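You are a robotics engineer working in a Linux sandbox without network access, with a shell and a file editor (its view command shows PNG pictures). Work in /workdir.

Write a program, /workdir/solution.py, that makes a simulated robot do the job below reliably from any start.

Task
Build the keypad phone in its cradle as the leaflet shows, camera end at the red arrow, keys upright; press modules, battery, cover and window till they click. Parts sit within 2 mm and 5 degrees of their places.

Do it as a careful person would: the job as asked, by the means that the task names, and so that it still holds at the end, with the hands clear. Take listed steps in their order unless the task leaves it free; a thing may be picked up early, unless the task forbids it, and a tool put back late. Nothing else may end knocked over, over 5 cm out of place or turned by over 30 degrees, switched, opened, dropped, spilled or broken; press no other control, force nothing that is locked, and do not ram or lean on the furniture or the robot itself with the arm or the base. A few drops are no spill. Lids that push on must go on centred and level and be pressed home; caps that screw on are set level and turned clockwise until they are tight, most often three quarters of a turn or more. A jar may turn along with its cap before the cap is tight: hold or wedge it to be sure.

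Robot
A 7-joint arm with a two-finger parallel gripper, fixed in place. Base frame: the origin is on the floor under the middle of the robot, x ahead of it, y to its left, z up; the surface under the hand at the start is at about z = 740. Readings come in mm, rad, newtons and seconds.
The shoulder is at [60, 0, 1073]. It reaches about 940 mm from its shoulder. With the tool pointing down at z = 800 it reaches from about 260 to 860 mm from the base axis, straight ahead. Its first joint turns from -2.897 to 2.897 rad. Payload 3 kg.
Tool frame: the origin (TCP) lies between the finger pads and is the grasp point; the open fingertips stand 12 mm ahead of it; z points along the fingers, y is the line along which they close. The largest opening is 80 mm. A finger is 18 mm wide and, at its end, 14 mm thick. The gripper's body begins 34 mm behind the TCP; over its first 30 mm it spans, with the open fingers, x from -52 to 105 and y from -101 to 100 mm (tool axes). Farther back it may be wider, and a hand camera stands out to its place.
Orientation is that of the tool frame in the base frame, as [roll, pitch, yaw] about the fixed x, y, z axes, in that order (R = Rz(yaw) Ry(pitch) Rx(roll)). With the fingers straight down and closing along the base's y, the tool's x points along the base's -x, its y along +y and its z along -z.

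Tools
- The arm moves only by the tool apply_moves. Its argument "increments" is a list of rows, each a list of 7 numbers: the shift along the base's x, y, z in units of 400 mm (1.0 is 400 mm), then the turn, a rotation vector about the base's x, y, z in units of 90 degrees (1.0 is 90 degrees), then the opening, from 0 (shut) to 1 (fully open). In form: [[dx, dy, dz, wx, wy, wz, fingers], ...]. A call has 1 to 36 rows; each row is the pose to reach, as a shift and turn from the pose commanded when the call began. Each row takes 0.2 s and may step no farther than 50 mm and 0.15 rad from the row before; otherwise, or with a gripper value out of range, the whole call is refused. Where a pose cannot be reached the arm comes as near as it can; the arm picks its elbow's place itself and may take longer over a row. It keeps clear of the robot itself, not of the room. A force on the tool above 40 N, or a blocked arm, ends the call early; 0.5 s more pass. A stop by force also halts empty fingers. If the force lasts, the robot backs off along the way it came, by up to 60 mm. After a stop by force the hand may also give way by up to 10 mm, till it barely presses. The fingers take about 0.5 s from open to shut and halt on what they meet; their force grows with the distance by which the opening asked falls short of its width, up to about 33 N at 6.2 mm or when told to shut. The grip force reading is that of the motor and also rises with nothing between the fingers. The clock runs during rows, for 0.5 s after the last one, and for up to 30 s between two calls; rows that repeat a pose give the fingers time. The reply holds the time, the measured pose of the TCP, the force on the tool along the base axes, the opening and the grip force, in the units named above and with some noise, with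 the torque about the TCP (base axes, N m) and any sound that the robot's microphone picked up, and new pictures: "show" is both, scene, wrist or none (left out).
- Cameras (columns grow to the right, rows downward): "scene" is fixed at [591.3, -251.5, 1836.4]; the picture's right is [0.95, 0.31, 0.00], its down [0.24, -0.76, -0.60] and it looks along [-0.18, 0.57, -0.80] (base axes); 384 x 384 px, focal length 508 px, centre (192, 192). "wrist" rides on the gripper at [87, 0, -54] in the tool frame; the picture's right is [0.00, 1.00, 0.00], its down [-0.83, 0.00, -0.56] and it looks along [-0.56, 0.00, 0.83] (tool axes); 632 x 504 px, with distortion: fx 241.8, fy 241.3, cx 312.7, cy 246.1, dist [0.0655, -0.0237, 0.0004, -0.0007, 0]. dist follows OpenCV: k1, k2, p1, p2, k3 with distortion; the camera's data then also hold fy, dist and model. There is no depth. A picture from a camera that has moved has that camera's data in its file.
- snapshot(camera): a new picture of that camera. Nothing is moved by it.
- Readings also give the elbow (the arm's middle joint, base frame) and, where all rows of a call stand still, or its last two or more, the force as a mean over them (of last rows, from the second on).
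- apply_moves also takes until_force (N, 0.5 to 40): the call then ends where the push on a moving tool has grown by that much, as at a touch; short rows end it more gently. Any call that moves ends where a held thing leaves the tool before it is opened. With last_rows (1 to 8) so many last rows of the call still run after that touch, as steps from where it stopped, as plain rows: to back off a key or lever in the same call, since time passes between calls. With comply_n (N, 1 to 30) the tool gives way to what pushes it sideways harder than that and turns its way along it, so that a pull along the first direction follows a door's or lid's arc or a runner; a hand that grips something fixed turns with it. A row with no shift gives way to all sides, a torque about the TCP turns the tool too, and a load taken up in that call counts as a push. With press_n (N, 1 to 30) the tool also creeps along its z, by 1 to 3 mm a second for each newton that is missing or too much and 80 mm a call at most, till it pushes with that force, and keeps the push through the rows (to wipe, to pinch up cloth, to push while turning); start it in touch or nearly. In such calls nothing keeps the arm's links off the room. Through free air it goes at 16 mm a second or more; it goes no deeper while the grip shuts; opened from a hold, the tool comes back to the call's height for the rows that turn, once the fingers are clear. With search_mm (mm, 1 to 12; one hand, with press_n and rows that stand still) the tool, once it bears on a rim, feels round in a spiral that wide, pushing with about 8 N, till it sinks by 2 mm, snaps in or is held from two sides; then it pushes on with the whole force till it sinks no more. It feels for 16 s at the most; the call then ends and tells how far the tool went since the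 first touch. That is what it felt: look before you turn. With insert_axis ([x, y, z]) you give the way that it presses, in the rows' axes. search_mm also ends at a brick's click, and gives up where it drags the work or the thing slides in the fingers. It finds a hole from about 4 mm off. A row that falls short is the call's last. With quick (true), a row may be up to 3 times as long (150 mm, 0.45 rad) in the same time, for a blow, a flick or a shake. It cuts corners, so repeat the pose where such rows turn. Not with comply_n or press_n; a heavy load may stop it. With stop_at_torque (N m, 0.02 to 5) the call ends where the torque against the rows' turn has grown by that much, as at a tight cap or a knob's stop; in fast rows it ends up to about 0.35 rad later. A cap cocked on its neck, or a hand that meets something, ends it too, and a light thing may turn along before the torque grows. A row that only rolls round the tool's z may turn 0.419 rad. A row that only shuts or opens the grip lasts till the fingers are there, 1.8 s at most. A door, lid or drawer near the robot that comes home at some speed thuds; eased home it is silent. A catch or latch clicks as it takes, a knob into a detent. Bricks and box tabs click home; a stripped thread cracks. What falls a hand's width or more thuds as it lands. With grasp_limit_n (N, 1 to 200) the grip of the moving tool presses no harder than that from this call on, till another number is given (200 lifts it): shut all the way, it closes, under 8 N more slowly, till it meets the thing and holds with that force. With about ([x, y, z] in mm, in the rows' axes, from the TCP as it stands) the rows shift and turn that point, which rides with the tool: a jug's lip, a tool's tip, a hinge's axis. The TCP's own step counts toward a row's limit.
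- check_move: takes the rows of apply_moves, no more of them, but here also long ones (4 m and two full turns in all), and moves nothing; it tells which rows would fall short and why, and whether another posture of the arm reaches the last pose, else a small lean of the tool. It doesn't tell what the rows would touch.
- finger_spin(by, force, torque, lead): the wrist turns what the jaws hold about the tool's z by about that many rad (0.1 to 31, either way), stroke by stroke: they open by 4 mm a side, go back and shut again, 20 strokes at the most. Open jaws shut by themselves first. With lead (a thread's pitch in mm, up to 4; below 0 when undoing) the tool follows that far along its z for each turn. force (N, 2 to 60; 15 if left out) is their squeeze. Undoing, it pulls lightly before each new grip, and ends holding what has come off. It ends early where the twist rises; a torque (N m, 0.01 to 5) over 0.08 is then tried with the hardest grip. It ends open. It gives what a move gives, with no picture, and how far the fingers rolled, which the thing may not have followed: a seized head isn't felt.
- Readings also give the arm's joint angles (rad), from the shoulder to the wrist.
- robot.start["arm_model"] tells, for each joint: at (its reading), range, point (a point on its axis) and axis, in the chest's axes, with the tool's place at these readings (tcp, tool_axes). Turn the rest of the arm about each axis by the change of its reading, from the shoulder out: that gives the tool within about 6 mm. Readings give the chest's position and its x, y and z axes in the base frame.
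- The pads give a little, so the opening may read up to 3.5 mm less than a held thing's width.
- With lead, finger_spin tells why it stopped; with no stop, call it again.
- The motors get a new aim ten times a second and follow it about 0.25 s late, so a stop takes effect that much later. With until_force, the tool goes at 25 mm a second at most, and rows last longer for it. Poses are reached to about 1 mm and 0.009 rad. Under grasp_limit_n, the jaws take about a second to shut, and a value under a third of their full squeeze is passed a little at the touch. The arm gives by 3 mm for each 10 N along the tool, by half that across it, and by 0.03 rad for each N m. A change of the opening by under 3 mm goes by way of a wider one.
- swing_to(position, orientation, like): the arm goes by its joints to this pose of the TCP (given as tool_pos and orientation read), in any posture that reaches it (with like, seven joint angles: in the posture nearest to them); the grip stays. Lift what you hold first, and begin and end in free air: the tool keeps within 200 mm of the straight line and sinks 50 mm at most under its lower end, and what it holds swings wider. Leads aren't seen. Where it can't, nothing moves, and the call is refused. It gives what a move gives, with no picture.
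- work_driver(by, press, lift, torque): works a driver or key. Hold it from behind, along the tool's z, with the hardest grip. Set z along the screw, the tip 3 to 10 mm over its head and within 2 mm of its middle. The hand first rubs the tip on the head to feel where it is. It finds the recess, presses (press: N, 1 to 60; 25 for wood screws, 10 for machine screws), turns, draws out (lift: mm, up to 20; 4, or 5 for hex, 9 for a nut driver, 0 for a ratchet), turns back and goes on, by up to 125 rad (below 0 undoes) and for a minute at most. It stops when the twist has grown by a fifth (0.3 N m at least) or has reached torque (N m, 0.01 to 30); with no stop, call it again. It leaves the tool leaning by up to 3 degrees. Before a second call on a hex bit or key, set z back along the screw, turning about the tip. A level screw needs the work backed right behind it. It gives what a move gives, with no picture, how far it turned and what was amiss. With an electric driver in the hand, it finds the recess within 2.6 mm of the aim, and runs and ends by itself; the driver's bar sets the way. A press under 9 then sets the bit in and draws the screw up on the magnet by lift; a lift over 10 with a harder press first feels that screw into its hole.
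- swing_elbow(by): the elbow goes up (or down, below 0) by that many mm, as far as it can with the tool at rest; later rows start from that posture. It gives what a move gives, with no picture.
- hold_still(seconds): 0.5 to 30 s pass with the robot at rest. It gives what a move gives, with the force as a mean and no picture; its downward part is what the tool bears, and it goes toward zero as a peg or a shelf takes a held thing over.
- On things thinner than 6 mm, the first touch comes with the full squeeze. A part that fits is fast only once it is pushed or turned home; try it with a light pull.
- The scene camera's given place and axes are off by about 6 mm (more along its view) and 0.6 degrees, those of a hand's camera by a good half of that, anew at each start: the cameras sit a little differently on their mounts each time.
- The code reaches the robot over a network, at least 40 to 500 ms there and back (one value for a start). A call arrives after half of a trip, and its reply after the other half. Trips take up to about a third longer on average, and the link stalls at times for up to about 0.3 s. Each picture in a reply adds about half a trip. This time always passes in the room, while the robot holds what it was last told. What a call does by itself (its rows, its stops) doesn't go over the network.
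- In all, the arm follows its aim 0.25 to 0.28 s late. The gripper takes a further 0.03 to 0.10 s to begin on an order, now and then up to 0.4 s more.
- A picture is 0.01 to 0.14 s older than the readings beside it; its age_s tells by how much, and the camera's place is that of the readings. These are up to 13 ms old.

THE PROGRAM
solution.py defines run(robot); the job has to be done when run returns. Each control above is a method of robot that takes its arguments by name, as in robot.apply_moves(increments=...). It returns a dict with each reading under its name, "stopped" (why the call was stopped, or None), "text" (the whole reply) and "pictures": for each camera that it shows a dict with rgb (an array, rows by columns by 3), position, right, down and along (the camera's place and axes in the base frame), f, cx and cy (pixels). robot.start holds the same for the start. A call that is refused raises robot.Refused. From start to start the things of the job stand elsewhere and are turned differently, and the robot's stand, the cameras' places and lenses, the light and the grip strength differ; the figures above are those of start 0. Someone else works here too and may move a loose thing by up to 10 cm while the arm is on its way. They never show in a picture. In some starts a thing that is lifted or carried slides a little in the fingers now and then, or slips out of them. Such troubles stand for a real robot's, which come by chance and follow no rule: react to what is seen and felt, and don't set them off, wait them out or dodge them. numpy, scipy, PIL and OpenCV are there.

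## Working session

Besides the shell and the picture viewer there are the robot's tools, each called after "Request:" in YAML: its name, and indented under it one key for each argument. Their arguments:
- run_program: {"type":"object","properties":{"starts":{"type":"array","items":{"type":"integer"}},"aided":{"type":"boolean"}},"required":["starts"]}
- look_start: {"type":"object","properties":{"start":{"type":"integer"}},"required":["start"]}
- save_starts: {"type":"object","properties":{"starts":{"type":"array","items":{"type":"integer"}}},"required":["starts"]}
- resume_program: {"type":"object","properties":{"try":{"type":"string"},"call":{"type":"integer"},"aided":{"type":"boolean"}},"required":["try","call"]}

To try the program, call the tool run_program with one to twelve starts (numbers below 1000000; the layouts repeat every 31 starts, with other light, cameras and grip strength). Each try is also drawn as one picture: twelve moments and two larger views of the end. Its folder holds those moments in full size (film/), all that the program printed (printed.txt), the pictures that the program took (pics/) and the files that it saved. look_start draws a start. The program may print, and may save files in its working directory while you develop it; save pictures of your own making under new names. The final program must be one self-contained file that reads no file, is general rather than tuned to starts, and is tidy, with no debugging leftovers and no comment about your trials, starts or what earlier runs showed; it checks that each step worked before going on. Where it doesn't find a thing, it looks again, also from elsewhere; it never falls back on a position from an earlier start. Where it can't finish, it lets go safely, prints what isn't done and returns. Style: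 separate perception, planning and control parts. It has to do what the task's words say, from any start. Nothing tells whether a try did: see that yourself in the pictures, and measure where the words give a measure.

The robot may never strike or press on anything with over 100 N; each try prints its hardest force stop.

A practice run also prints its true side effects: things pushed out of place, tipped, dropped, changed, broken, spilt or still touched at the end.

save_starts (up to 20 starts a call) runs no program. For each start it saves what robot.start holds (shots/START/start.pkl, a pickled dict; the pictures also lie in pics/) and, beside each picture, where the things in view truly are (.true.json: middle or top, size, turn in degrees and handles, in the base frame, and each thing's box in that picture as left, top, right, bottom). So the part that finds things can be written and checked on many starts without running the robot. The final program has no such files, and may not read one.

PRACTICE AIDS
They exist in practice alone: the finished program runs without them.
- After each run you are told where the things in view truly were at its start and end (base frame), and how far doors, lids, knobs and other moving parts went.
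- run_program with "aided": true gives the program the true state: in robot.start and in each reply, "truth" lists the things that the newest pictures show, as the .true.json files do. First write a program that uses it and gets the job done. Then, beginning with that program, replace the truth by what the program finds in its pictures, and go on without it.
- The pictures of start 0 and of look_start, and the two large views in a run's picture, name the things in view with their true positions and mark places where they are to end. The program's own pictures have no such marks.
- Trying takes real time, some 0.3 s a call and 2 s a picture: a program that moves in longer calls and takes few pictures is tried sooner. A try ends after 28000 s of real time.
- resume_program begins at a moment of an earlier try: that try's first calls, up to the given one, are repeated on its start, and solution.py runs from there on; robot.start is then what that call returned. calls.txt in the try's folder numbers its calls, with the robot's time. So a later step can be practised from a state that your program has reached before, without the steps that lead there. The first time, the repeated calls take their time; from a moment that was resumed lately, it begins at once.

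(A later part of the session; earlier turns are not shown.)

```bash
cd /workdir && cat src/h_job.py
```

```text
# ======================================================================================
# The job
# ======================================================================================

# The part in the hand: its pose in the tool frame, and the view of it as the fingers had just shut.
Hold = namedtuple("Hold", "shape pose view")

GRIP_FORCE = 22.0

# Places to look at, to the right of and behind the cradle's middle, and how far the hand is turned for that.
SURVEY = [(-185, -60, 0), (185, -60, 0), (40, -50, deg(-60)), (-40, -50, deg(60))]
FARTHER = [(-300, 20, 0), (300, 20, 0), (-150, -170, 0), (150, -170, 0)]


def lift_of(shape, pose, seat):
    """How far the highest corner of a part's underside stands over its seat."""
    return (corners_of(shape, pose)[:, 2] - seat[2, 3]).max()


def is_seated(body, seat):
    error = offset(body.pose, seat)
    return (body.match > 0.4 and np.hypot(*error[:2]) < 1.5 and abs(error[5]) < deg(3)
            and (error[2] if body.shape.small else lift_of(body.shape, body.pose, seat)) < 1.1)


def is_near(shape, pose, seat):
    error = offset(pose, seat)
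    return np.hypot(*error[:2]) < 6 and abs(error[5]) < 0.3 and lift_of(shape, pose, seat) < 7


class Assembler:
    """Does the steps of the leaflet one by one, and checks each."""

    def __init__(self, robot):
        self.arm, self.start = Arm(robot), robot.start
        self.scene, self.hold, self.unheard, self.fumbles = None, None, 0, 0
        self.done, self.astray, self.stuck = set(), set(), set()
        self.attempts, self.snaps_at_grasp = Counter(), Counter()
        self.spots, self.drags = defaultdict(list), defaultdict(list)
        self.misses, self.phone_views = [], []

    def seat(self, step):
        return self.scene.poses[step.base] @ step.seat

    def travel(self, target, opening=None, look=False):
        """Goes up, across and down to the target, just high enough to pass over everything."""
        arm, hold = self.arm, self.hold
        points = hand_points(round(arm.gap if opening is None else opening))
        if hold:
            underside = grid_points(hold.pose, *(hold.shape.size[:2] / 2 + 4), 0.25).reshape(-1, 3)
            points = np.vstack([points, underside, box_corners(hold.shape.box(hold.pose))])
        relief = Relief(self.scene, [hold.shape] if hold else [])
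        poses = route(arm.aim, target, points, 6 if hold else 10, relief)
        across = poses[0], poses[0], *poses[3:-1:3], poses[-1], poses[-1]
        if relief.clearance(carry(target, points))[1] < 0:
            return arm.move(*across, step=25, opening=opening) and arm.move(target, step=5, until_force=4, look=look)
        return arm.move(*across, target, step=25, opening=opening, look=look)

    def look_from(self, target, opening=80):
        self.travel(target, opening, look=True)
        return self.arm.view or self.arm.look()

    # ---- finding things ------------------------------------------------------------------

    def find_cradle(self):
        """Looks down on where the scene camera points, then around that."""
        arm, camera = self.arm, self.start["pictures"]["scene"]
        table = 740.0
        middle = camera["position"] + camera["along"] * (table - camera["position"][2]) / camera["along"][2]
        for turn, nearer in product(deg([0, -18, 18, -36, 36]), (1, 0.8)):
            point = carry(level((0, 0, 0), turn), middle * (nearer, nearer, 1))
            view = arm.look(overlook(point, 360, bearing(point)), opening=80)
            arm.mount.tint = light_tint(view)
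            pose = find_cradle(view, table)
            if pose is not None:
                return flattened(pose, table), view
        return None, None

    def feel_table(self, cradle):
        """The table's height, from a touch on the cradle's plate."""
        arm, plate = self.arm, CRADLE.faces[0].z
        touch = within_reach(cradle @ fingertips_at(0, 0, plate, ACROSS))
        arm.move(raised(touch, 40), raised(touch, 14), opening=10)
        arm.move(raised(touch, -14), step=1.5, until_force=2)
        arm.glide(raised(arm.aim, -2), step=1, rest=2)
        table = arm.tool[2, 3] - TIP - plate
        arm.rise(30)
        return table

    def survey(self):
        """Finds the cradle and the parts, and calibrates the hand camera on them."""
        arm = self.arm
        cradle, first = self.find_cradle()
        if cradle is None:
            return False
        scene = self.scene = Scene(cradle)
        far = [arm.look(overlook(scene.spot(x, y), 295, scene.facing + turn)) for x, y, turn in SURVEY]
        body = Body(CRADLE, cradle, (20, 20, 3, 0.001, 0.001, 0.1))
        fit([body], [first], (3, 2))
        fit([body], [first, *far], (12, 8, 5, 3), calibrate=True)
        near = [arm.look(within_reach(body.pose @ fingertips_at(0, 0, 100, ACROSS + turn) @ frame((-55, 0, 0))))
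                for turn in deg([70, -70, 0])]
        table = self.feel_table(flattened(body.pose, body.pose[2, 3]))
        body = Body(CRADLE, body.pose, FLAT, prior=flattened(body.pose, table))
        fit([body], [first, *far], (5, 3, 2), calibrate=True)
        scene.poses[CRADLE] = flattened(body.pose, table)
        scene.map_ground([first, *far])
        parts = scene.identify([step.shape for step in STEPS], self.sights(far))
        scene.calibrate([part for part in parts if part.rating > 0.55], [first, *far], near)
        self.phone_views = near[-1:]
        return True

    def look_round(self, busy):
        """Brings the places of the parts that wait for their turn up to date, since someone may have moved one."""
        scene = self.scene
        views = [self.look_from(overlook(scene.spot(x, y), 295, scene.facing + turn)) for x, y, turn in SURVEY[:2]]
        waiting = [step.shape for step in STEPS if step.shape not in self.done and step.shape is not busy]
        for shape in (shape for shape in waiting if shape in scene.poses):
            if fit([Body(shape, scene.poses[shape], LYING)], views, (3, 2, 1.5))[0].match < 0.5:
                del scene.poses[shape]
        scene.identify([shape for shape in waiting if shape not in scene.poses], self.sights(views))

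    def sights(self, views):
        return [(view, self.scene.spot(175 * np.sign(x), -40), 240) for view, (x, _, _) in zip(views, SURVEY)]

    def likely_places(self, step, last):
        """Rough poses of a missing part, in groups by place: round where it was last known, then all over the table."""
        scene, shape, seat = self.scene, step.shape, self.seat(step)
        outlooks = [(last[:3, 3], 200, turn, 110) for turn in deg([0, 60])] if last is not None else []
        outlooks += [(scene.spot(x, y), 295, turn, 200) for x, y, turn in SURVEY + FARTHER]
        for point, distance, turn, radius in outlooks:
            point = np.r_[point[:2], scene.table + 9]
            view = self.look_from(clear_of_things(overlook(point, distance, scene.facing + turn), Relief(scene)))
            found = guesses(view, shape, point, radius)
            if distance > 200:
                yield from grouped([(score, pose) for score, pose in found if not scene.taken(shape, pose)
                                    and spare_reach(downward(pose[:3, 3], 0)) > -20], shape)[:2]
            else:
                if apart(seat, frame(point)) < radius + 30:
                    found += [*guesses(view, shape, seat[:3, 3], 60), (0.4, seat)]
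                yield from grouped(found, shape)[:3]

    def track_down(self, step, last):
        """Looks from all sides at one likely place after the other; returns the views that show the part, or None."""
        scene, shape = self.scene, step.shape
        seen, best = [], (0.5, None, None)
        for poses in self.likely_places(step, last):
            if any(apart(poses[0], pose) < 6 for pose in seen):
                continue
            seen.append(poses[0])
            scene.poses[shape] = poses[0]
            relief = Relief(scene)
            point = np.r_[poses[0][:2, 3], max(carry(poses[0], shape.face_z * UP)[2], relief.at(poses[0][:3, 3]))]
            views = [self.look_from(tool) for tool in (close_view(point, scene.facing, relief), *side_views(point, relief))]
            del scene.poses[shape]
            body = examine(shape, poses, views, Relief(scene))
            expected = last is not None and apart(body.pose, last) < 25 and len(self.misses) < 2
            rating = body.rating + 0.15 * (expected or shape in (SHELL, BOARD, COVER))
            best = max(best, (rating, body.pose, views), key=lambda option: option[0])
            if rating > 0.72:
                break
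        _, pose, views = best
        if views:
            scene.note(shape, turned_like(shape, pose, self.seat(step)) if tilt_of(pose) < 1.2 else pose)
        return views

    def sight(self, step):
        """Brings the pose of a loose part up to date; returns the close views that show it, or None if it can't be found."""
        scene, shape = self.scene, step.shape
        last = scene.poses.get(shape)
        if last is not None and shape not in self.astray:
            view = self.look_from(close_view(last[:3, 3], scene.facing, Relief(scene)))
            body = recognise(shape, last, view, Relief(scene, [shape]), scene.boxes(without=[shape]))
            if body:
                scene.poses[shape] = body.pose
                return [view]
        self.astray.discard(shape)
        scene.poses.pop(shape, None)
        return self.track_down(step, last)

    def find_base(self, shape, views):
        """Brings the pose of something that parts are built onto up to date, and that of the parts clicked into it."""
        scene = self.scene
        body = Body(shape, scene.poses[shape], (1, 1, *FLAT[2:5], 0.02))
        fit([body], views, (4, 3, 2, 1.5), scene.boxes(without=[shape, *([self.hold.shape] if self.hold else [])]))
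        scene.poses[shape] = body.pose
        for step in STEPS:
            if step.base is shape and step.clicks and step.shape in self.done:
                scene.poses[step.shape] = self.seat(step)
        return body

    # ---- handling parts ------------------------------------------------------------------

    def grasp(self, shape, grip, views):
        """Takes a part that was just seen in the views; tells whether it is in the hand."""
        arm, scene = self.arm, self.scene
        pose, blockers = scene.poses[shape], scene.boxes(without=[shape])
        target = pose @ grip.pose
        hover = box_corners(shape.box(pose))[:, 2].max() + 3 - carry(target, hand_points(grip.width))[:, 2].min()
        view = self.look_from(backed_off(target, max(hover, 8)), grip.width + 2 * grip.room)
        if view.faces(pose):
            body = measure(shape, pose, [*views, view], blockers, spread=FLAT if tilt_of(pose) < 1e-3 else STEADY)
            if fit([Body(shape, body.pose, FLAT)], [view], (1.5,), blockers)[0].match < 0.35 and not self.misses:
                self.misses.append(target)
                return False
            pose = scene.poses[shape] = body.pose
        self.misses.append(target)
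        if not arm.reach_down(pose @ grip.pose):
            arm.rise()
            return False
        arm.shut(GRIP_FORCE)
        if not max(grip.width - 7, 1) < arm.gap < grip.width + 2.5:
            arm.let_go()
            return False
        self.misses, self.snaps_at_grasp[shape] = [], arm.snaps
        lying = offset(pose, arm.tool @ inverse(grip.pose))
        across = np.abs(grip.pose[:3, 1]) > 0.5
        lying[:3][across], lying[3:][~across] = 0, 0
        expected = arm.tool @ inverse(grip.pose) @ frame(lying[:3], lying[3:])
        spread = (*np.where(across, 1, 0.002), 1e-4, 1e-4, 0.01)
        held = fit([Body(shape, expected, spread)], [arm.view], (3, 2, 1.5), blockers)[0]
        self.hold = Hold(shape, inverse(arm.tool) @ held.pose, arm.view)
        return True

    def bring(self, target, look=False):
        """Carries the held part to the target; if it falls on the way, notes about where."""
        arm, hold, start = self.arm, self.hold, self.arm.tool
        for _ in range(2):
            arrived = self.travel(target, look=look)
            if not arrived:
                arm.move(rest=4)
            if abs(arm.gap - hold.view.gap) > min(3, hold.view.gap / 2):
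                back = (start - arm.tool)[:3, 3] * min(40 / max(apart(start, arm.tool), 1), 1)
                self.scene.poses[hold.shape] = flattened(shifted(arm.tool @ hold.pose, back), self.scene.table)
                self.astray.add(hold.shape)
                self.hold = None
                arm.rise(30)
            if arrived or not self.hold:
                break
        return arrived and bool(self.hold)

    def release(self, back=-0.4):
        self.scene.poses[self.hold.shape] = self.arm.let_go(back) @ self.hold.pose
        self.hold = None

    def lay_down(self, step):
        """Puts the held part on a free spot from which it can be taken afresh, or failing that where the hand is."""
        arm, hold = self.arm, self.hold
        spot = choose_spot(step, hold.pose, round(arm.gap), arm.tool @ hold.pose, self.seat(step),
                           Relief(self.scene, [hold.shape]), self.spots[hold.shape])
        if spot is not None and self.bring(raised(spot, 5)):
            arm.bear_down(2, spot[2, 3] - 4)
        elif self.hold:
            arm.move(raised(arm.aim, self.scene.table - arm.aim[2, 3]), step=2.5, until_force=2)
        if self.hold:
            self.release(0.6)
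            self.spots[hold.shape].append(flattened(self.scene.poses[hold.shape], 0))

    def drag(self, shape):
        """Draws a part into the open under the shut fingertips; False if there is no way to."""
        arm, scene = self.arm, self.scene
        pad, shift = choose_drag(shape, scene.poses[shape], Relief(scene, [shape]), self.drags[shape])
        if pad is None:
            return False
        self.misses.append(pad)
        self.drags[shape].append((scene.poses[shape], shift))
        self.travel(raised(pad, 10), opening=0)
        arm.move(raised(pad, -10), step=2.5, until_force=2)
        arm.move(shifted(arm.aim, shift), step=3, press_n=4, comply_n=10)
        arm.rise(20)
        scene.poses[shape] = shifted(scene.poses[shape], shift)
        return True

    def insert(self, step):
        """Carries the held part to its seat and lets it down there; not if it has slid in the fingers or the way is barred."""
        arm = self.arm

        def over_seat(height):
            place = raised(self.seat(step), height)
            return tipped_into_reach(place @ inverse(self.hold.pose), place[:3, 3])

        if not self.bring(over_seat(step.entry + 6.5), look=True):
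            return False
        view, (shape, before, first_view) = arm.view, self.hold
        pose = slid_pose(shape, before, first_view, view)
        moved = np.linalg.norm(corners_of(shape, pose) - corners_of(shape, before), axis=1).max()
        self.hold = Hold(shape, pose, view)
        if moved > 1.2 and self.attempts[shape] < 6:
            return False
        view.blockers.append(step.shape.box(view.tool @ pose, 0.5))
        self.find_base(step.base, [*self.phone_views, view])
        arm.settle(over_seat(step.entry), 0.2, max(step.shape.size) / 2)
        arm.bear_down(3, over_seat(-1.5)[2, 3])
        self.release()
        return True

    def inspect(self, step):
        """Looks at a part that lies at its seat, from the side and from above, and at what it is built onto."""
        scene, shape = self.scene, step.shape
        aside = within_reach(self.seat(step) @ fingertips_at(0, 0, 16, ACROSS))
        views = [self.look_from(aside), self.look_from(close_view(self.seat(step)[:3, 3], scene.facing, Relief(scene)))]
        self.phone_views = views[1:]
        self.find_base(step.base, views)
        blockers = scene.boxes(without=[shape])
        body = max((measure(shape, pose, views, blockers, (3, 3, 2)) for pose in (scene.poses[shape], self.seat(step))),
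                   key=lambda body: body.match)
        scene.poses[shape] = body.pose
        return body, views

    def push_home(self, step, rub):
        """Presses a part with the fingertips; one that lies beside its seat is first drawn there with a light push."""
        arm, seat = self.arm, self.seat(step)
        pose = self.scene.poses[step.shape]
        pad = fingertips_at(0, step.press[0], step.shape.size[2], ACROSS)
        start, end = (tipped_into_reach(flattened(p, seat[2, 3]) @ pad, seat[:3, 3]) for p in (pose, seat))
        lift, lowest = max(lift_of(step.shape, pose, seat), 1.5), end[2, 3] - 1
        self.travel(raised(start, lift + 4), opening=step.press[1])
        arm.glide(raised(start, lift + 1.5), rest=1)
        snaps = arm.snaps
        if rub and not arm.bear_down(2.5, lowest):
            arm.glide(raised(end, arm.aim[2, 3] - end[2, 3]), step=0.8, turn=0.02, rest=2)
            if arm.snaps == snaps and arm.force[2] > 1.5:
                arm.wiggle(1.8)
        if arm.snaps == snaps:
            arm.bear_down(step.force, lowest)
        if arm.snaps > snaps:
            arm.glide(raised(arm.aim, -1.5), rest=2)
        arm.rise()

    def secure(self, step):
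        """Sees to it that a part at its seat is home; tells whether it is."""
        arm, shape = self.arm, step.shape
        for pushes in range(4):
            body, views = self.inspect(step)
            seat = self.seat(step)
            near = body.match > 0.3 and is_near(shape, body.pose, seat)
            clicked = arm.snaps > self.snaps_at_grasp[shape] and (pushes > 0 or body.pose[2, 3] < seat[2, 3] + 1.1)
            if near and (clicked if step.clicks else is_seated(body, seat)):
                self.done.add(shape)
                self.scene.poses[shape] = flattened(seat if step.clicks else body.pose, seat[2, 3])
                if any(other.base is shape for other in STEPS):
                    self.find_base(shape, views)
                self.review(views)
                return True
            if pushes == 3 or not near:
                return False
            self.push_home(step, rub=pushes > 0 or apart(body.pose, seat) > 0.7)

    def review(self, views):
        """Checks that the keypads, which only lie in their places, are still there until they are covered."""
        scene = self.scene
        for step in STEPS:
            shape = step.shape
            if shape in (CALL_KEYS, NUMBER_KEYS) and shape in self.done and COVER not in self.done:
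                body = measure(shape, scene.poses[shape], views, scene.boxes(without=[shape]), (2, 2, 1))
                if not is_seated(body, self.seat(step)):
                    self.done.remove(shape)
                    self.astray.add(shape)

    def clicks_missing(self):
        """How many more parts have gone in than were heard to click and not heard to come loose."""
        return sum(step.clicks for step in STEPS if step.shape in self.done) - (self.arm.snaps - self.arm.pops + self.unheard)

    def press_again(self):
        """After something has come loose, presses the parts that lie open until the clicks add up.
        If they don't, a part that is seen to be out of its seat has to be fitted again."""
        fitted = [step for step in STEPS if step.shape in self.done]
        exposed = [step for index, step in enumerate(fitted) if step.clicks and not any(
            covers(later.shape, self.seat(later), self.seat(step)[:3, 3]) for later in fitted[index + 1:])]
        for _ in range(3):
            pops = self.arm.pops
            for step in exposed:
                if self.clicks_missing() > 0:
                    self.push_home(step, rub=False)
            if self.arm.pops == pops:
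                break
        for step in exposed:
            if self.clicks_missing() > 0 and not is_seated(self.inspect(step)[0], self.seat(step)):
                self.done.remove(step.shape)
                self.snaps_at_grasp[step.shape] = self.arm.snaps
        self.unheard += self.clicks_missing()

    def attempt(self, step):
        """One go at a step, from wherever its part lies now; False if that can't be found."""
        scene, shape = self.scene, step.shape
        self.attempts[shape] += 1
        if self.attempts[shape] % 4 == 2:
            self.look_round(shape)
        views = self.sight(step)
        if views is None:
            return False
        pose, seat = scene.poses[shape], self.seat(step)
        if shape is COVER and self.attempts[shape] > 1 and apart(pose, seat) > 110:
            self.review([self.look_from(close_view(seat[:3, 3], scene.facing, Relief(scene)))])
            if not self.done >= {CALL_KEYS, NUMBER_KEYS}:
                return True
        if shape in self.stuck or not is_near(shape, pose, seat):
            relief = Relief(scene, [shape])
            grip, fitting = choose_grip(step, pose, seat, relief, self.misses)
            hemmed = self.fumbles >= 2 or fault(pose @ grip.pose, grip.width + 2 * grip.room, relief) > 5
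            dragged = hemmed and self.drag(shape)
            fumbled = not dragged and not self.grasp(shape, grip, views)
            self.fumbles = self.fumbles + 1 if fumbled else 0
            if dragged or fumbled:
                self.astray.add(shape)
                return True
            self.stuck.discard(shape)
            if not (fitting and self.insert(step)):
                if self.hold:
                    self.lay_down(step)
                return True
        if not self.secure(step):
            self.stuck.add(shape)
            self.astray.add(shape)
        return True

    def build(self):
        """Returns what is left undone."""
        going = self.survey()
        while going and len(self.done) < len(STEPS):
            step = next(step for step in STEPS if step.shape not in self.done)
            going = self.attempts[step.shape] < 24 and self.attempt(step)
            if step.shape in self.done:
                self.press_again()
        return [step.shape.name for step in STEPS if step.shape not in self.done]

    def withdraw(self):
        if self.scene:
            self.travel(downward(self.scene.spot(0, -100) + 170 * UP, self.scene.facing + np.pi), opening=80)


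def run(robot):
    assembler = Assembler(robot)
    left = assembler.build()
    assembler.withdraw()
    print("Not done: " + ", ".join(left) if left else "The phone is assembled.")
```

```bash
cd /workdir && cat src/e_scene.py src/g_arm.py
```

```text
def light_tint(view):
    """The colour of the light, from the palest bright things in the picture."""
    pixels = view.rgb[:320:2, ::2].reshape(-1, 3).astype(float)
    pixels = pixels[(pixels[:, 1] > 0.75 * view.white) & (pixels.max(1) < 250)]
    warmth = pixels[:, 0] / (pixels[:, 2] + 1)
    pale = pixels[warmth <= np.percentile(warmth, 30)]
    return np.median(pale / pale.mean(1)[:, None], 0)


def find_cradle(view, table):
    """The cradle's pose, with y towards its red arrow, or None."""
    for body in candidates(view, CRADLE, np.r_[view.camera[:2, 3], table], 330, LYING, count=4):
        arrow = right_way_round([view], CRADLE, body.pose)
        if body.rating > 0.6 and abs(arrow) > 0.45:
            return body.pose @ level((0, 0, 0), np.pi * (arrow < 0))
    return None


def covers(shape, pose, points, margin=0.0):
    return (np.abs(carry(inverse(pose), points)[..., :2]) < shape.size[:2] / 2 + margin).all(-1)


def overlap(shape, pose, other, other_pose):
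    """Whether the middle of either of two things lies within the outline of the other."""
    return covers(shape, pose, other_pose[:3, 3], 2) or covers(other, other_pose, pose[:3, 3], 2)


def turned_like(shape, pose, model):
    """Of the poses in which a symmetric shape looks the same, that which is turned most like the model."""
    step = 2 * np.pi / shape.symmetry
    return pose @ level((0, 0, 0), step * np.round(wrap(yaw_of(model) - yaw_of(pose)) / step))


def corners_of(shape, pose):
    return box_corners(shape.box(pose))[::2]


def measure(shape, pose, views, blockers=(), shift=(4, 4, 0), spread=LOOSE):
    """The body near this pose that best explains the edges in the views."""
    body = vote(Body(shape, pose, spread), views, shift, min(0.2, 6 / max(shape.size)), blockers)
    return fit([body], views, (2, 1.5, 1.5), blockers)[0]


def recognise(shape, pose, view, relief, blockers):
    """The part in a close view, if it clearly lies flat where it was last known to; else None."""
    ground = relief.under(shape, pose)
    if tilt_of(pose) > 0.15 or abs(pose[2, 3] - ground) > 3:
        return None
    body = measure(shape, flattened(pose, ground), [view], blockers, spread=FLAT)
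    sure = body.match > 0.75 and (not shape.legend or right_way_round([view], shape, body.pose) > 0.4)
    return body if sure else None


ROLLS = deg([(0, 0, 0), (90, 0, 0), (180, 0, 0), (-90, 0, 0)])
UPENDINGS = deg([(0, 90, 0), (0, -90, 0), (0, 0, 90)])


def tumbled(shape, poses, views, relief):
    """The body that best explains the views if a small part lies at about one of the poses, on any of its faces."""
    pivot, spread = shape.size[2] / 2 * UP, np.array([1.5, 1.5, 4, 0.3, 0.2, 0.15])
    rough, fine = (solidity(views, shape, poses[0][:3, 3], width, relief) for width in (1.5, 0.7))

    def best(rate, poses, turns, *how):
        return max((climb(rate, pose @ frame(pivot, turn) @ frame(-pivot), pivot, *how) for pose in poses for turn in turns),
                   key=lambda found: found[0])

    _, pose = best(rough, poses, ROLLS[1:], spread, 4, 48)
    _, pose = best(fine, [pose], [*ROLLS, *UPENDINGS], spread / 2, 4, 64)
    leaning, pose = best(fine, [pose], ROLLS, spread / 3, 5, 64)
    rating, flat = best(fine, [squared_up(pose, pivot)], ROLLS, (0.7, 0.7, 1.5, 1e-6, 1e-6, 0.05), 5, 64)
    body = Body(shape, flat if rating > 0.85 * leaning else pose, STEADY)
    body.rating = max(rating, leaning) + 0.1
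    return body


def examine(shape, poses, views, relief):
    """The part as it may lie at a place, however it has fallen, from close views of that place from several sides."""
    centre = np.r_[poses[0][:2, 3], max(np.median(relief.beneath(shape, poses[0])), relief.scene.table + 8)]
    closer = [pose for _, pose in sorted(guesses(views[0], shape, centre, 18), key=lambda guess: -guess[0])]
    body = pinpoint(shape, poses + closer, views)
    if shape.legend:
        way = right_way_round(views, shape, body.pose)
        body.pose, body.match = body.pose @ level((0, 0, 0), np.pi * (way < 0)), body.match * min(0.5 + 1.5 * abs(way), 1)
    elif body.match < 0.8 and not shape.small:
        body = pinpoint(shape, [body.pose, body.pose @ level((0, 0, 0), np.pi)], views)
    body.rating = body.match
    if shape.small and body.match < 0.8 and len(views) > 2:
        other = tumbled(shape, poses[:2] + closer[:5], views, relief)
        borne = box_corners(shape.box(other.pose))[:, 2].min() > relief.beneath(shape, other.pose).min() - 3.6
        if borne and other.rating > body.rating:
            return other
    return body


def find_mats(points, pale, cell):
    """The two places in a raster where a parts board best covers what is pale (1) and has wood (-1) around it."""
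    mats, (u, v) = [], np.moveaxis(grid_points(np.eye(4), 200, 200, 1 / cell)[..., :2], -1, 0)
    for _ in range(2):
        scores = []
        for yaw in deg(np.arange(-90, 90, 3)):
            c, s = np.cos(yaw), np.sin(yaw)
            beyond = np.maximum(np.abs(c * u + s * v) - MAT.size[0] / 2, np.abs(c * v - s * u) - MAT.size[1] / 2)
            score = slide(pale, np.float32(np.select([beyond < 0, beyond < 12], [1, -1])))
            scores.append((score.max(), yaw, np.unravel_index(score.argmax(), score.shape)))
        _, yaw, best = max(scores)
        mats.append(level(points[best], bearing(points[0, 1] - points[0, 0]) + yaw))
        pale = np.where(covers(MAT, mats[-1], points), np.float32(-1), pale)
    return mats


class Scene:
    """What is known of the table: the poses of the cradle and the parts, and what else stands there."""

    FIELD = (560, 400)      # half the width and depth of the area around the cradle that is mapped
    CELL = 5.0              # of the rasters of the ground
    STAND = 14.0            # the height of the little stands on which parts are laid out

    def __init__(self, cradle):
        self.poses = {CRADLE: cradle}
        self.mats, self.stands = [], []
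        self.wood = self.depth = self.clutter = None

    @property
    def table(self):
        return self.poses[CRADLE][2, 3]

    @property
    def facing(self):
        """The direction of the red arrow."""
        return yaw_of(self.poses[CRADLE]) + np.pi / 2

    def spot(self, across, ahead):
        return carry(self.poses[CRADLE], (across, ahead, 0))

    def boxes(self, without=()):
        return [box for shape, pose in self.poses.items() if shape not in without for box in shape.boxes(pose)]

    def taken(self, shape, pose):
        """Whether something else is known to be at the place where the shape seems to be."""
        return self.depth[self.cells(pose[:3, 3], self.CELL)] > 40 or any(
            overlap(shape, pose, other, there) for other, there in self.poses.items() if other is not shape)

    def inset(self, points):
        """How far each point lies inside the area that the parts boards span, which is sure to be on the table."""
        hull = cv2.convexHull(np.float32(np.vstack([corners_of(MAT, mat)[:, :2] for mat in self.mats])))
        return np.array([cv2.pointPolygonTest(hull, point[:2].tolist(), True) for point in points])

    def raster(self):
        """The points of the field, and how far each lies to the right of and behind the cradle."""
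        flat = grid_points(np.eye(4), *self.FIELD, 1 / self.CELL)
        return carry(self.poses[CRADLE], flat), flat[..., 0], flat[..., 1]

    def cells(self, points, cell):
        """Row and column of the points in a raster of the field."""
        flat = carry(inverse(self.poses[CRADLE]), points)[..., :2] + self.FIELD
        return tuple(np.clip(flat[..., k] / cell + 0.5, 0, 2 * self.FIELD[k] / cell).astype(int) for k in (1, 0))

    def map_ground(self, views):
        """Notes where the bare wood shows, and where the parts boards lie."""
        points, _, behind = self.raster()
        looks, seen = map(np.array, zip(*(top_view(view, points, 1 / self.CELL) for view in views)))
        hues = np.moveaxis(looks[:, 1:], 1, -1)
        wood_hue = np.median(hues[seen & (hues[..., 0] > 0.3)], 0)
        self.wood = (seen & (np.linalg.norm(hues - wood_hue, axis=-1) < 0.5 * wood_hue[0])).any(0)
        self.mats = find_mats(points, np.float32(np.where(self.wood, -1, seen.any(0) & (behind < 160))), self.CELL)
        self.map_clutter()

    def map_clutter(self):
        """Takes all that is neither bare nor known for something that rises from the table: steeply, except
        for the leaflet, which leans back behind the cradle."""
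        points, beside, behind = self.raster()
        free = self.wood | (behind < -150)
        for shape, pose in [*self.poses.items(), *((MAT, mat) for mat in self.mats)]:
            free |= covers(shape, pose, points, 12)
        labels = cv2.connectedComponents(cv2.morphologyEx(np.uint8(free), cv2.MORPH_CLOSE, np.ones((5, 5))))[1]
        blocked = labels != labels[self.cells(self.spot(0, 0), self.CELL)]
        self.depth = cv2.distanceTransform(np.uint8(blocked), cv2.DIST_L2, 5) * self.CELL
        leaning = 1.4 * self.CELL * np.cumsum(blocked & (behind > 0), 0) * blocked
        heights = np.where((np.abs(beside) < 300) & (behind > 0), leaning, 4 * self.depth)
        self.clutter = np.minimum(cv2.dilate(np.float32(heights), np.ones((3, 7))), 300)

    def identify(self, shapes, sights):
        """Looks for the shapes in the sights (view, middle, radius) and notes where they are, the surest first."""
        found, sure = [], set()
        for view, middle, radius in sights:
            for shape in (shape for shape in shapes if shape not in sure):
                low = shape in (SHELL, COVER)
                bodies = candidates(view, shape, np.r_[middle[:2], self.table + (4 if low else self.STAND)],
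                                    radius, LOOSE if low else LYING, count=3)
                found += bodies
                sure |= {shape for body in bodies if body.rating > 0.72}
            if len(sure) == len(shapes):
                break
        noted = []
        for alone, body in product((True, False), sorted(found, key=lambda body: -body.rating)):
            if body.shape not in self.poses and (
                    body.rating > 0.4 and not self.taken(body.shape, body.pose) if alone else body.rating > 0.65):
                body.pose = self.poses[body.shape] = turned_like(body.shape, body.pose, self.poses[CRADLE])
                noted.append(body)
        return noted

    def calibrate(self, parts, far_views, near_views):
        """Fits the camera's seat together with all things, and notes the stands on which the parts lie."""
        bodies = [Body(shape, flattened(pose, self.table), FLAT)
                  for shape, pose in [(CRADLE, self.poses[CRADLE]), *((MAT, mat) for mat in self.mats)]]
        for part in parts:
            standing = part.shape not in (SHELL, COVER) and part.pose[2, 3] > self.table + self.STAND / 4
            bodies.append(Body(part.shape, flattened(part.pose, self.table + self.STAND), (10, 10, 1, 0.002, 0.002, 0.3))
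                          if standing else Body(part.shape, part.pose, LOOSE))
        fit(bodies, far_views, (5, 3, 2), calibrate=True)
        covering = [body.shape.box(body.pose) for body in bodies if body.shape in (SHELL, COVER)]
        for view in near_views:
            view.blockers += covering
        fit(bodies, far_views + near_views, (5, 3, 2, 1.5), calibrate=True)
        self.mats = [body.pose for body in bodies if body.shape is MAT]
        for body in bodies:
            if body.shape is not MAT:
                self.poses[body.shape] = body.pose
            self.note_stand(body.shape, body.pose)
        self.map_clutter()

    def note_stand(self, shape, pose):
        """A part that lies level at the height of a stand shows that there is one."""
        if abs(pose[2, 3] - self.table - self.STAND) < 2.5 and tilt_of(pose) < 0.07:
            half = 0.4 * shape.size[:2]
            self.stands.append(Box(flattened(pose, self.table), (*-half, 0), (*half, self.STAND)))

    def note(self, shape, pose):
        """Notes where a part has been found again; one that is all but level is taken to lie flat on what is under it."""
        if tilt_of(pose) < (0.14 if shape.small else 0.035):
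            if Relief(self).under(shape, pose) < pose[2, 3] - 4:
                self.note_stand(shape, flattened(pose, pose[2, 3]))
            ground = Relief(self).under(shape, pose)
            pose = flattened(pose, ground if abs(pose[2, 3] - ground) < 1.5 else pose[2, 3])
        self.poses[shape] = pose


class Relief:
    """The height of the known things at each place on the table."""

    def __init__(self, scene, without=()):
        self.scene = scene
        self.heights = np.full(2 * np.array(scene.FIELD[::-1]) + 1, scene.table, np.float32)
        boxes = [MAT.box(mat) for mat in scene.mats] + scene.stands + scene.boxes(without)
        for corners in sorted(map(box_corners, boxes), key=lambda corners: corners[:, 2].max()):
            hull = cv2.convexHull(np.column_stack(scene.cells(corners, 1)[::-1]).astype(np.int32))
            cv2.fillConvexPoly(self.heights, hull, float(corners[:, 2].max()))

    def at(self, points):
        return self.heights[self.scene.cells(points, 1)]

    def beneath(self, shape, pose):
        return self.at(grid_points(pose, *(shape.size[:2] / 2 - 2), 0.5))

    def under(self, shape, pose):
        """The height of what would bear the shape."""
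        return float(self.beneath(shape, pose).max())

    def clearance(self, points):
        """By how much the points pass over the known things, and over the clutter."""
        clutter = self.scene.table + self.scene.clutter[self.scene.cells(points, self.scene.CELL)]
        return (points[..., 2] - self.at(points)).min(), (points[..., 2] - clutter).min()


# ======================================================================================
# Control
# ======================================================================================

class Arm:
    """The robot, moved by absolute poses of its tool."""

    GIVE = 0.3              # mm by which the arm gives along the tool for each newton

    def __init__(self, robot):
        self.robot, self.mount = robot, Mount()
        self.chance = np.random.default_rng(0)
        self.bias = np.zeros(3)
        self.opening = min(robot.start["finger_gap"], 80.0)
        self.snaps = self.pops = 0
        self.read(robot.start)
        self.aim = self.tool

    def read(self, reply):
        """Takes in a reply.  The tool's pose is kept in the frame in which the hand camera's place is given."""
        self.reply, self.gap, self.view = reply, reply["finger_gap"], None
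        self.joints = np.array(reply["joint angles"])
        self.force = np.array(reply.get("mean force") or reply["contact_force"], float)
        text = reply.get("text") or ""
        heard = " ".join(line for line in text.splitlines() if line.startswith("heard"))
        self.snaps += heard.count("snap") + heard.count("click")
        self.pops += heard.count("pop")
        self.halted = bool(reply.get("stopped")) or "out of reach" in text
        picture = (reply.get("pictures") or {}).get("wrist")
        if picture is None:
            self.tool = frame(reply["tool_pos"] + self.bias, Rotation.from_euler("xyz", reply["orientation"]).as_matrix())
        else:
            self.view = View(picture, self.gap, self.mount)
            self.tool, self.bias = self.view.tool, self.view.tool[:3, 3] - reply["tool_pos"]

    def rows_to(self, poses):
        return [[*((pose[:3, 3] - self.aim[:3, 3]) / 400).tolist(),
                 *(turn_of(pose[:3, :3] @ self.aim[:3, :3].T) / (np.pi / 2)).tolist(),
                 float(np.clip(self.opening / 80, 0, 1))] for pose in poses]

    def send(self, poses, **options):
        """One call.  Rows count from the pose last commanded, which is not reported and so is followed here."""
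        self.read(self.robot.apply_moves(increments=self.rows_to(poses), **options))
        loaded = np.linalg.norm(self.force) > 2.5
        if self.halted:
            self.aim = self.tool
        elif "press_n" in options:
            self.aim = raised(self.tool, -self.GIVE * self.force[2])
        elif loaded:
            self.aim = poses[-1]
        else:
            lag = offset(self.tool, poses[-1])
            lag *= 0.35 if np.linalg.norm(lag[:3]) < 2 else 1
            self.aim = poses[-1] @ frame(lag[:3], lag[3:])
        return not self.halted

    def move(self, *waypoints, step=40.0, turn=0.13, opening=None, rest=0, look=False, **options):
        """Goes through the waypoints in straight lines; tells whether nothing halted it."""
        if opening is not None:
            self.opening = opening
        poses = interpolate([self.aim, *waypoints], step, turn) or [self.aim]
        poses += poses[-1:] * max(rest, look)
        while poses:
            batch, poses = poses[:36], poses[36:]
            if not self.send(batch, **({"show": "wrist"} if look and not poses else {}), **options):
                return False
        return True

    def glide(self, *waypoints, step=4.0, **options):
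        """Like move, but with the compliant controller, whose short steps land more exactly."""
        return self.move(*waypoints, step=step, comply_n=30, **options)

    def look(self, *waypoints, **options):
        self.move(*waypoints, look=True, **options)
        if self.view is None:
            self.move(look=True)
        return self.view

    def settle(self, target, tolerance=0.2, lever=20.0, tries=10):
        """Brings the tool to rest on the target.  Tiny steps are not followed, so each try swings out and back."""
        self.glide(target, rest=1)
        for count in range(tries):
            error = offset(self.tool, target)
            if np.hypot(*error[:2]) + lever * max(abs(error[5]) - 0.004, 0) < tolerance * (1 + count / tries):
                return True
            aim = self.aim @ frame(-error[:3] / (1.5 + count), -error[3:] / (1.5 + count))
            swing = self.chance.choice((-1, 1), 3) * self.chance.uniform(1.3, 2.5, 3)
            swing[:2] *= np.abs(self.tool[:2, 3] - target[:2, 3]) > tolerance / 2
            self.send([shifted(aim, (*swing[:2], 0)), aim], comply_n=30)
        return False

    def reach_down(self, target):
        """Lowers the open fingers round a part; tells whether they got there without meeting anything."""
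        if not self.move(backed_off(target, 2), step=2.5, until_force=4):
            return False
        self.glide(target, rest=2)
        for _ in range(4):
            error = offset(self.tool, target)
            if abs(error[2]) < 0.25 and abs(error[1]) < 0.6 or self.force[2] > 2:
                break
            self.send([raised(self.aim, 2), self.aim @ frame(-error[:3] / 2)], comply_n=30)
        return abs(offset(self.tool, target)[2]) < 1

    def bear_down(self, force, lowest):
        """Goes down in short steps until the tool pushes with the force, is as low as that, or something clicks."""
        snaps = self.snaps
        for _ in range(30):
            missing = force - self.force[2]
            if missing <= 0 or self.snaps > snaps or self.tool[2, 3] <= lowest:
                break
            stride = max(0.8, 0.25 * missing * (self.force[2] > 2))
            if not self.glide(raised(self.aim, -stride), rest=2):
                break
        return self.snaps > snaps

    def wiggle(self, radius):
        """Rubs round in a widening spiral at the same height, and comes back."""
        centre = self.aim
        self.glide(*(shifted(centre, radius * min(0.5 + k / 16, 1) * heading(k * np.pi / 4)) for k in range(16)),
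                   centre, rest=2)

    def shut(self, force):
        self.move(opening=0, grasp_limit_n=force, rest=6, look=True)

    def let_go(self, back=-0.4):
        """Takes the push off what is held and comes back by so much more; then opens a little and rises clear of it."""
        if self.force[2] > 1.5:
            self.glide(raised(self.aim, self.GIVE * self.force[2] + back), rest=2)
        self.move(opening=self.gap + 3, rest=3)
        released = self.tool
        self.rise()
        return released

    def rise(self, by=12.0):
        self.move(raised(self.aim, by), step=4)
```

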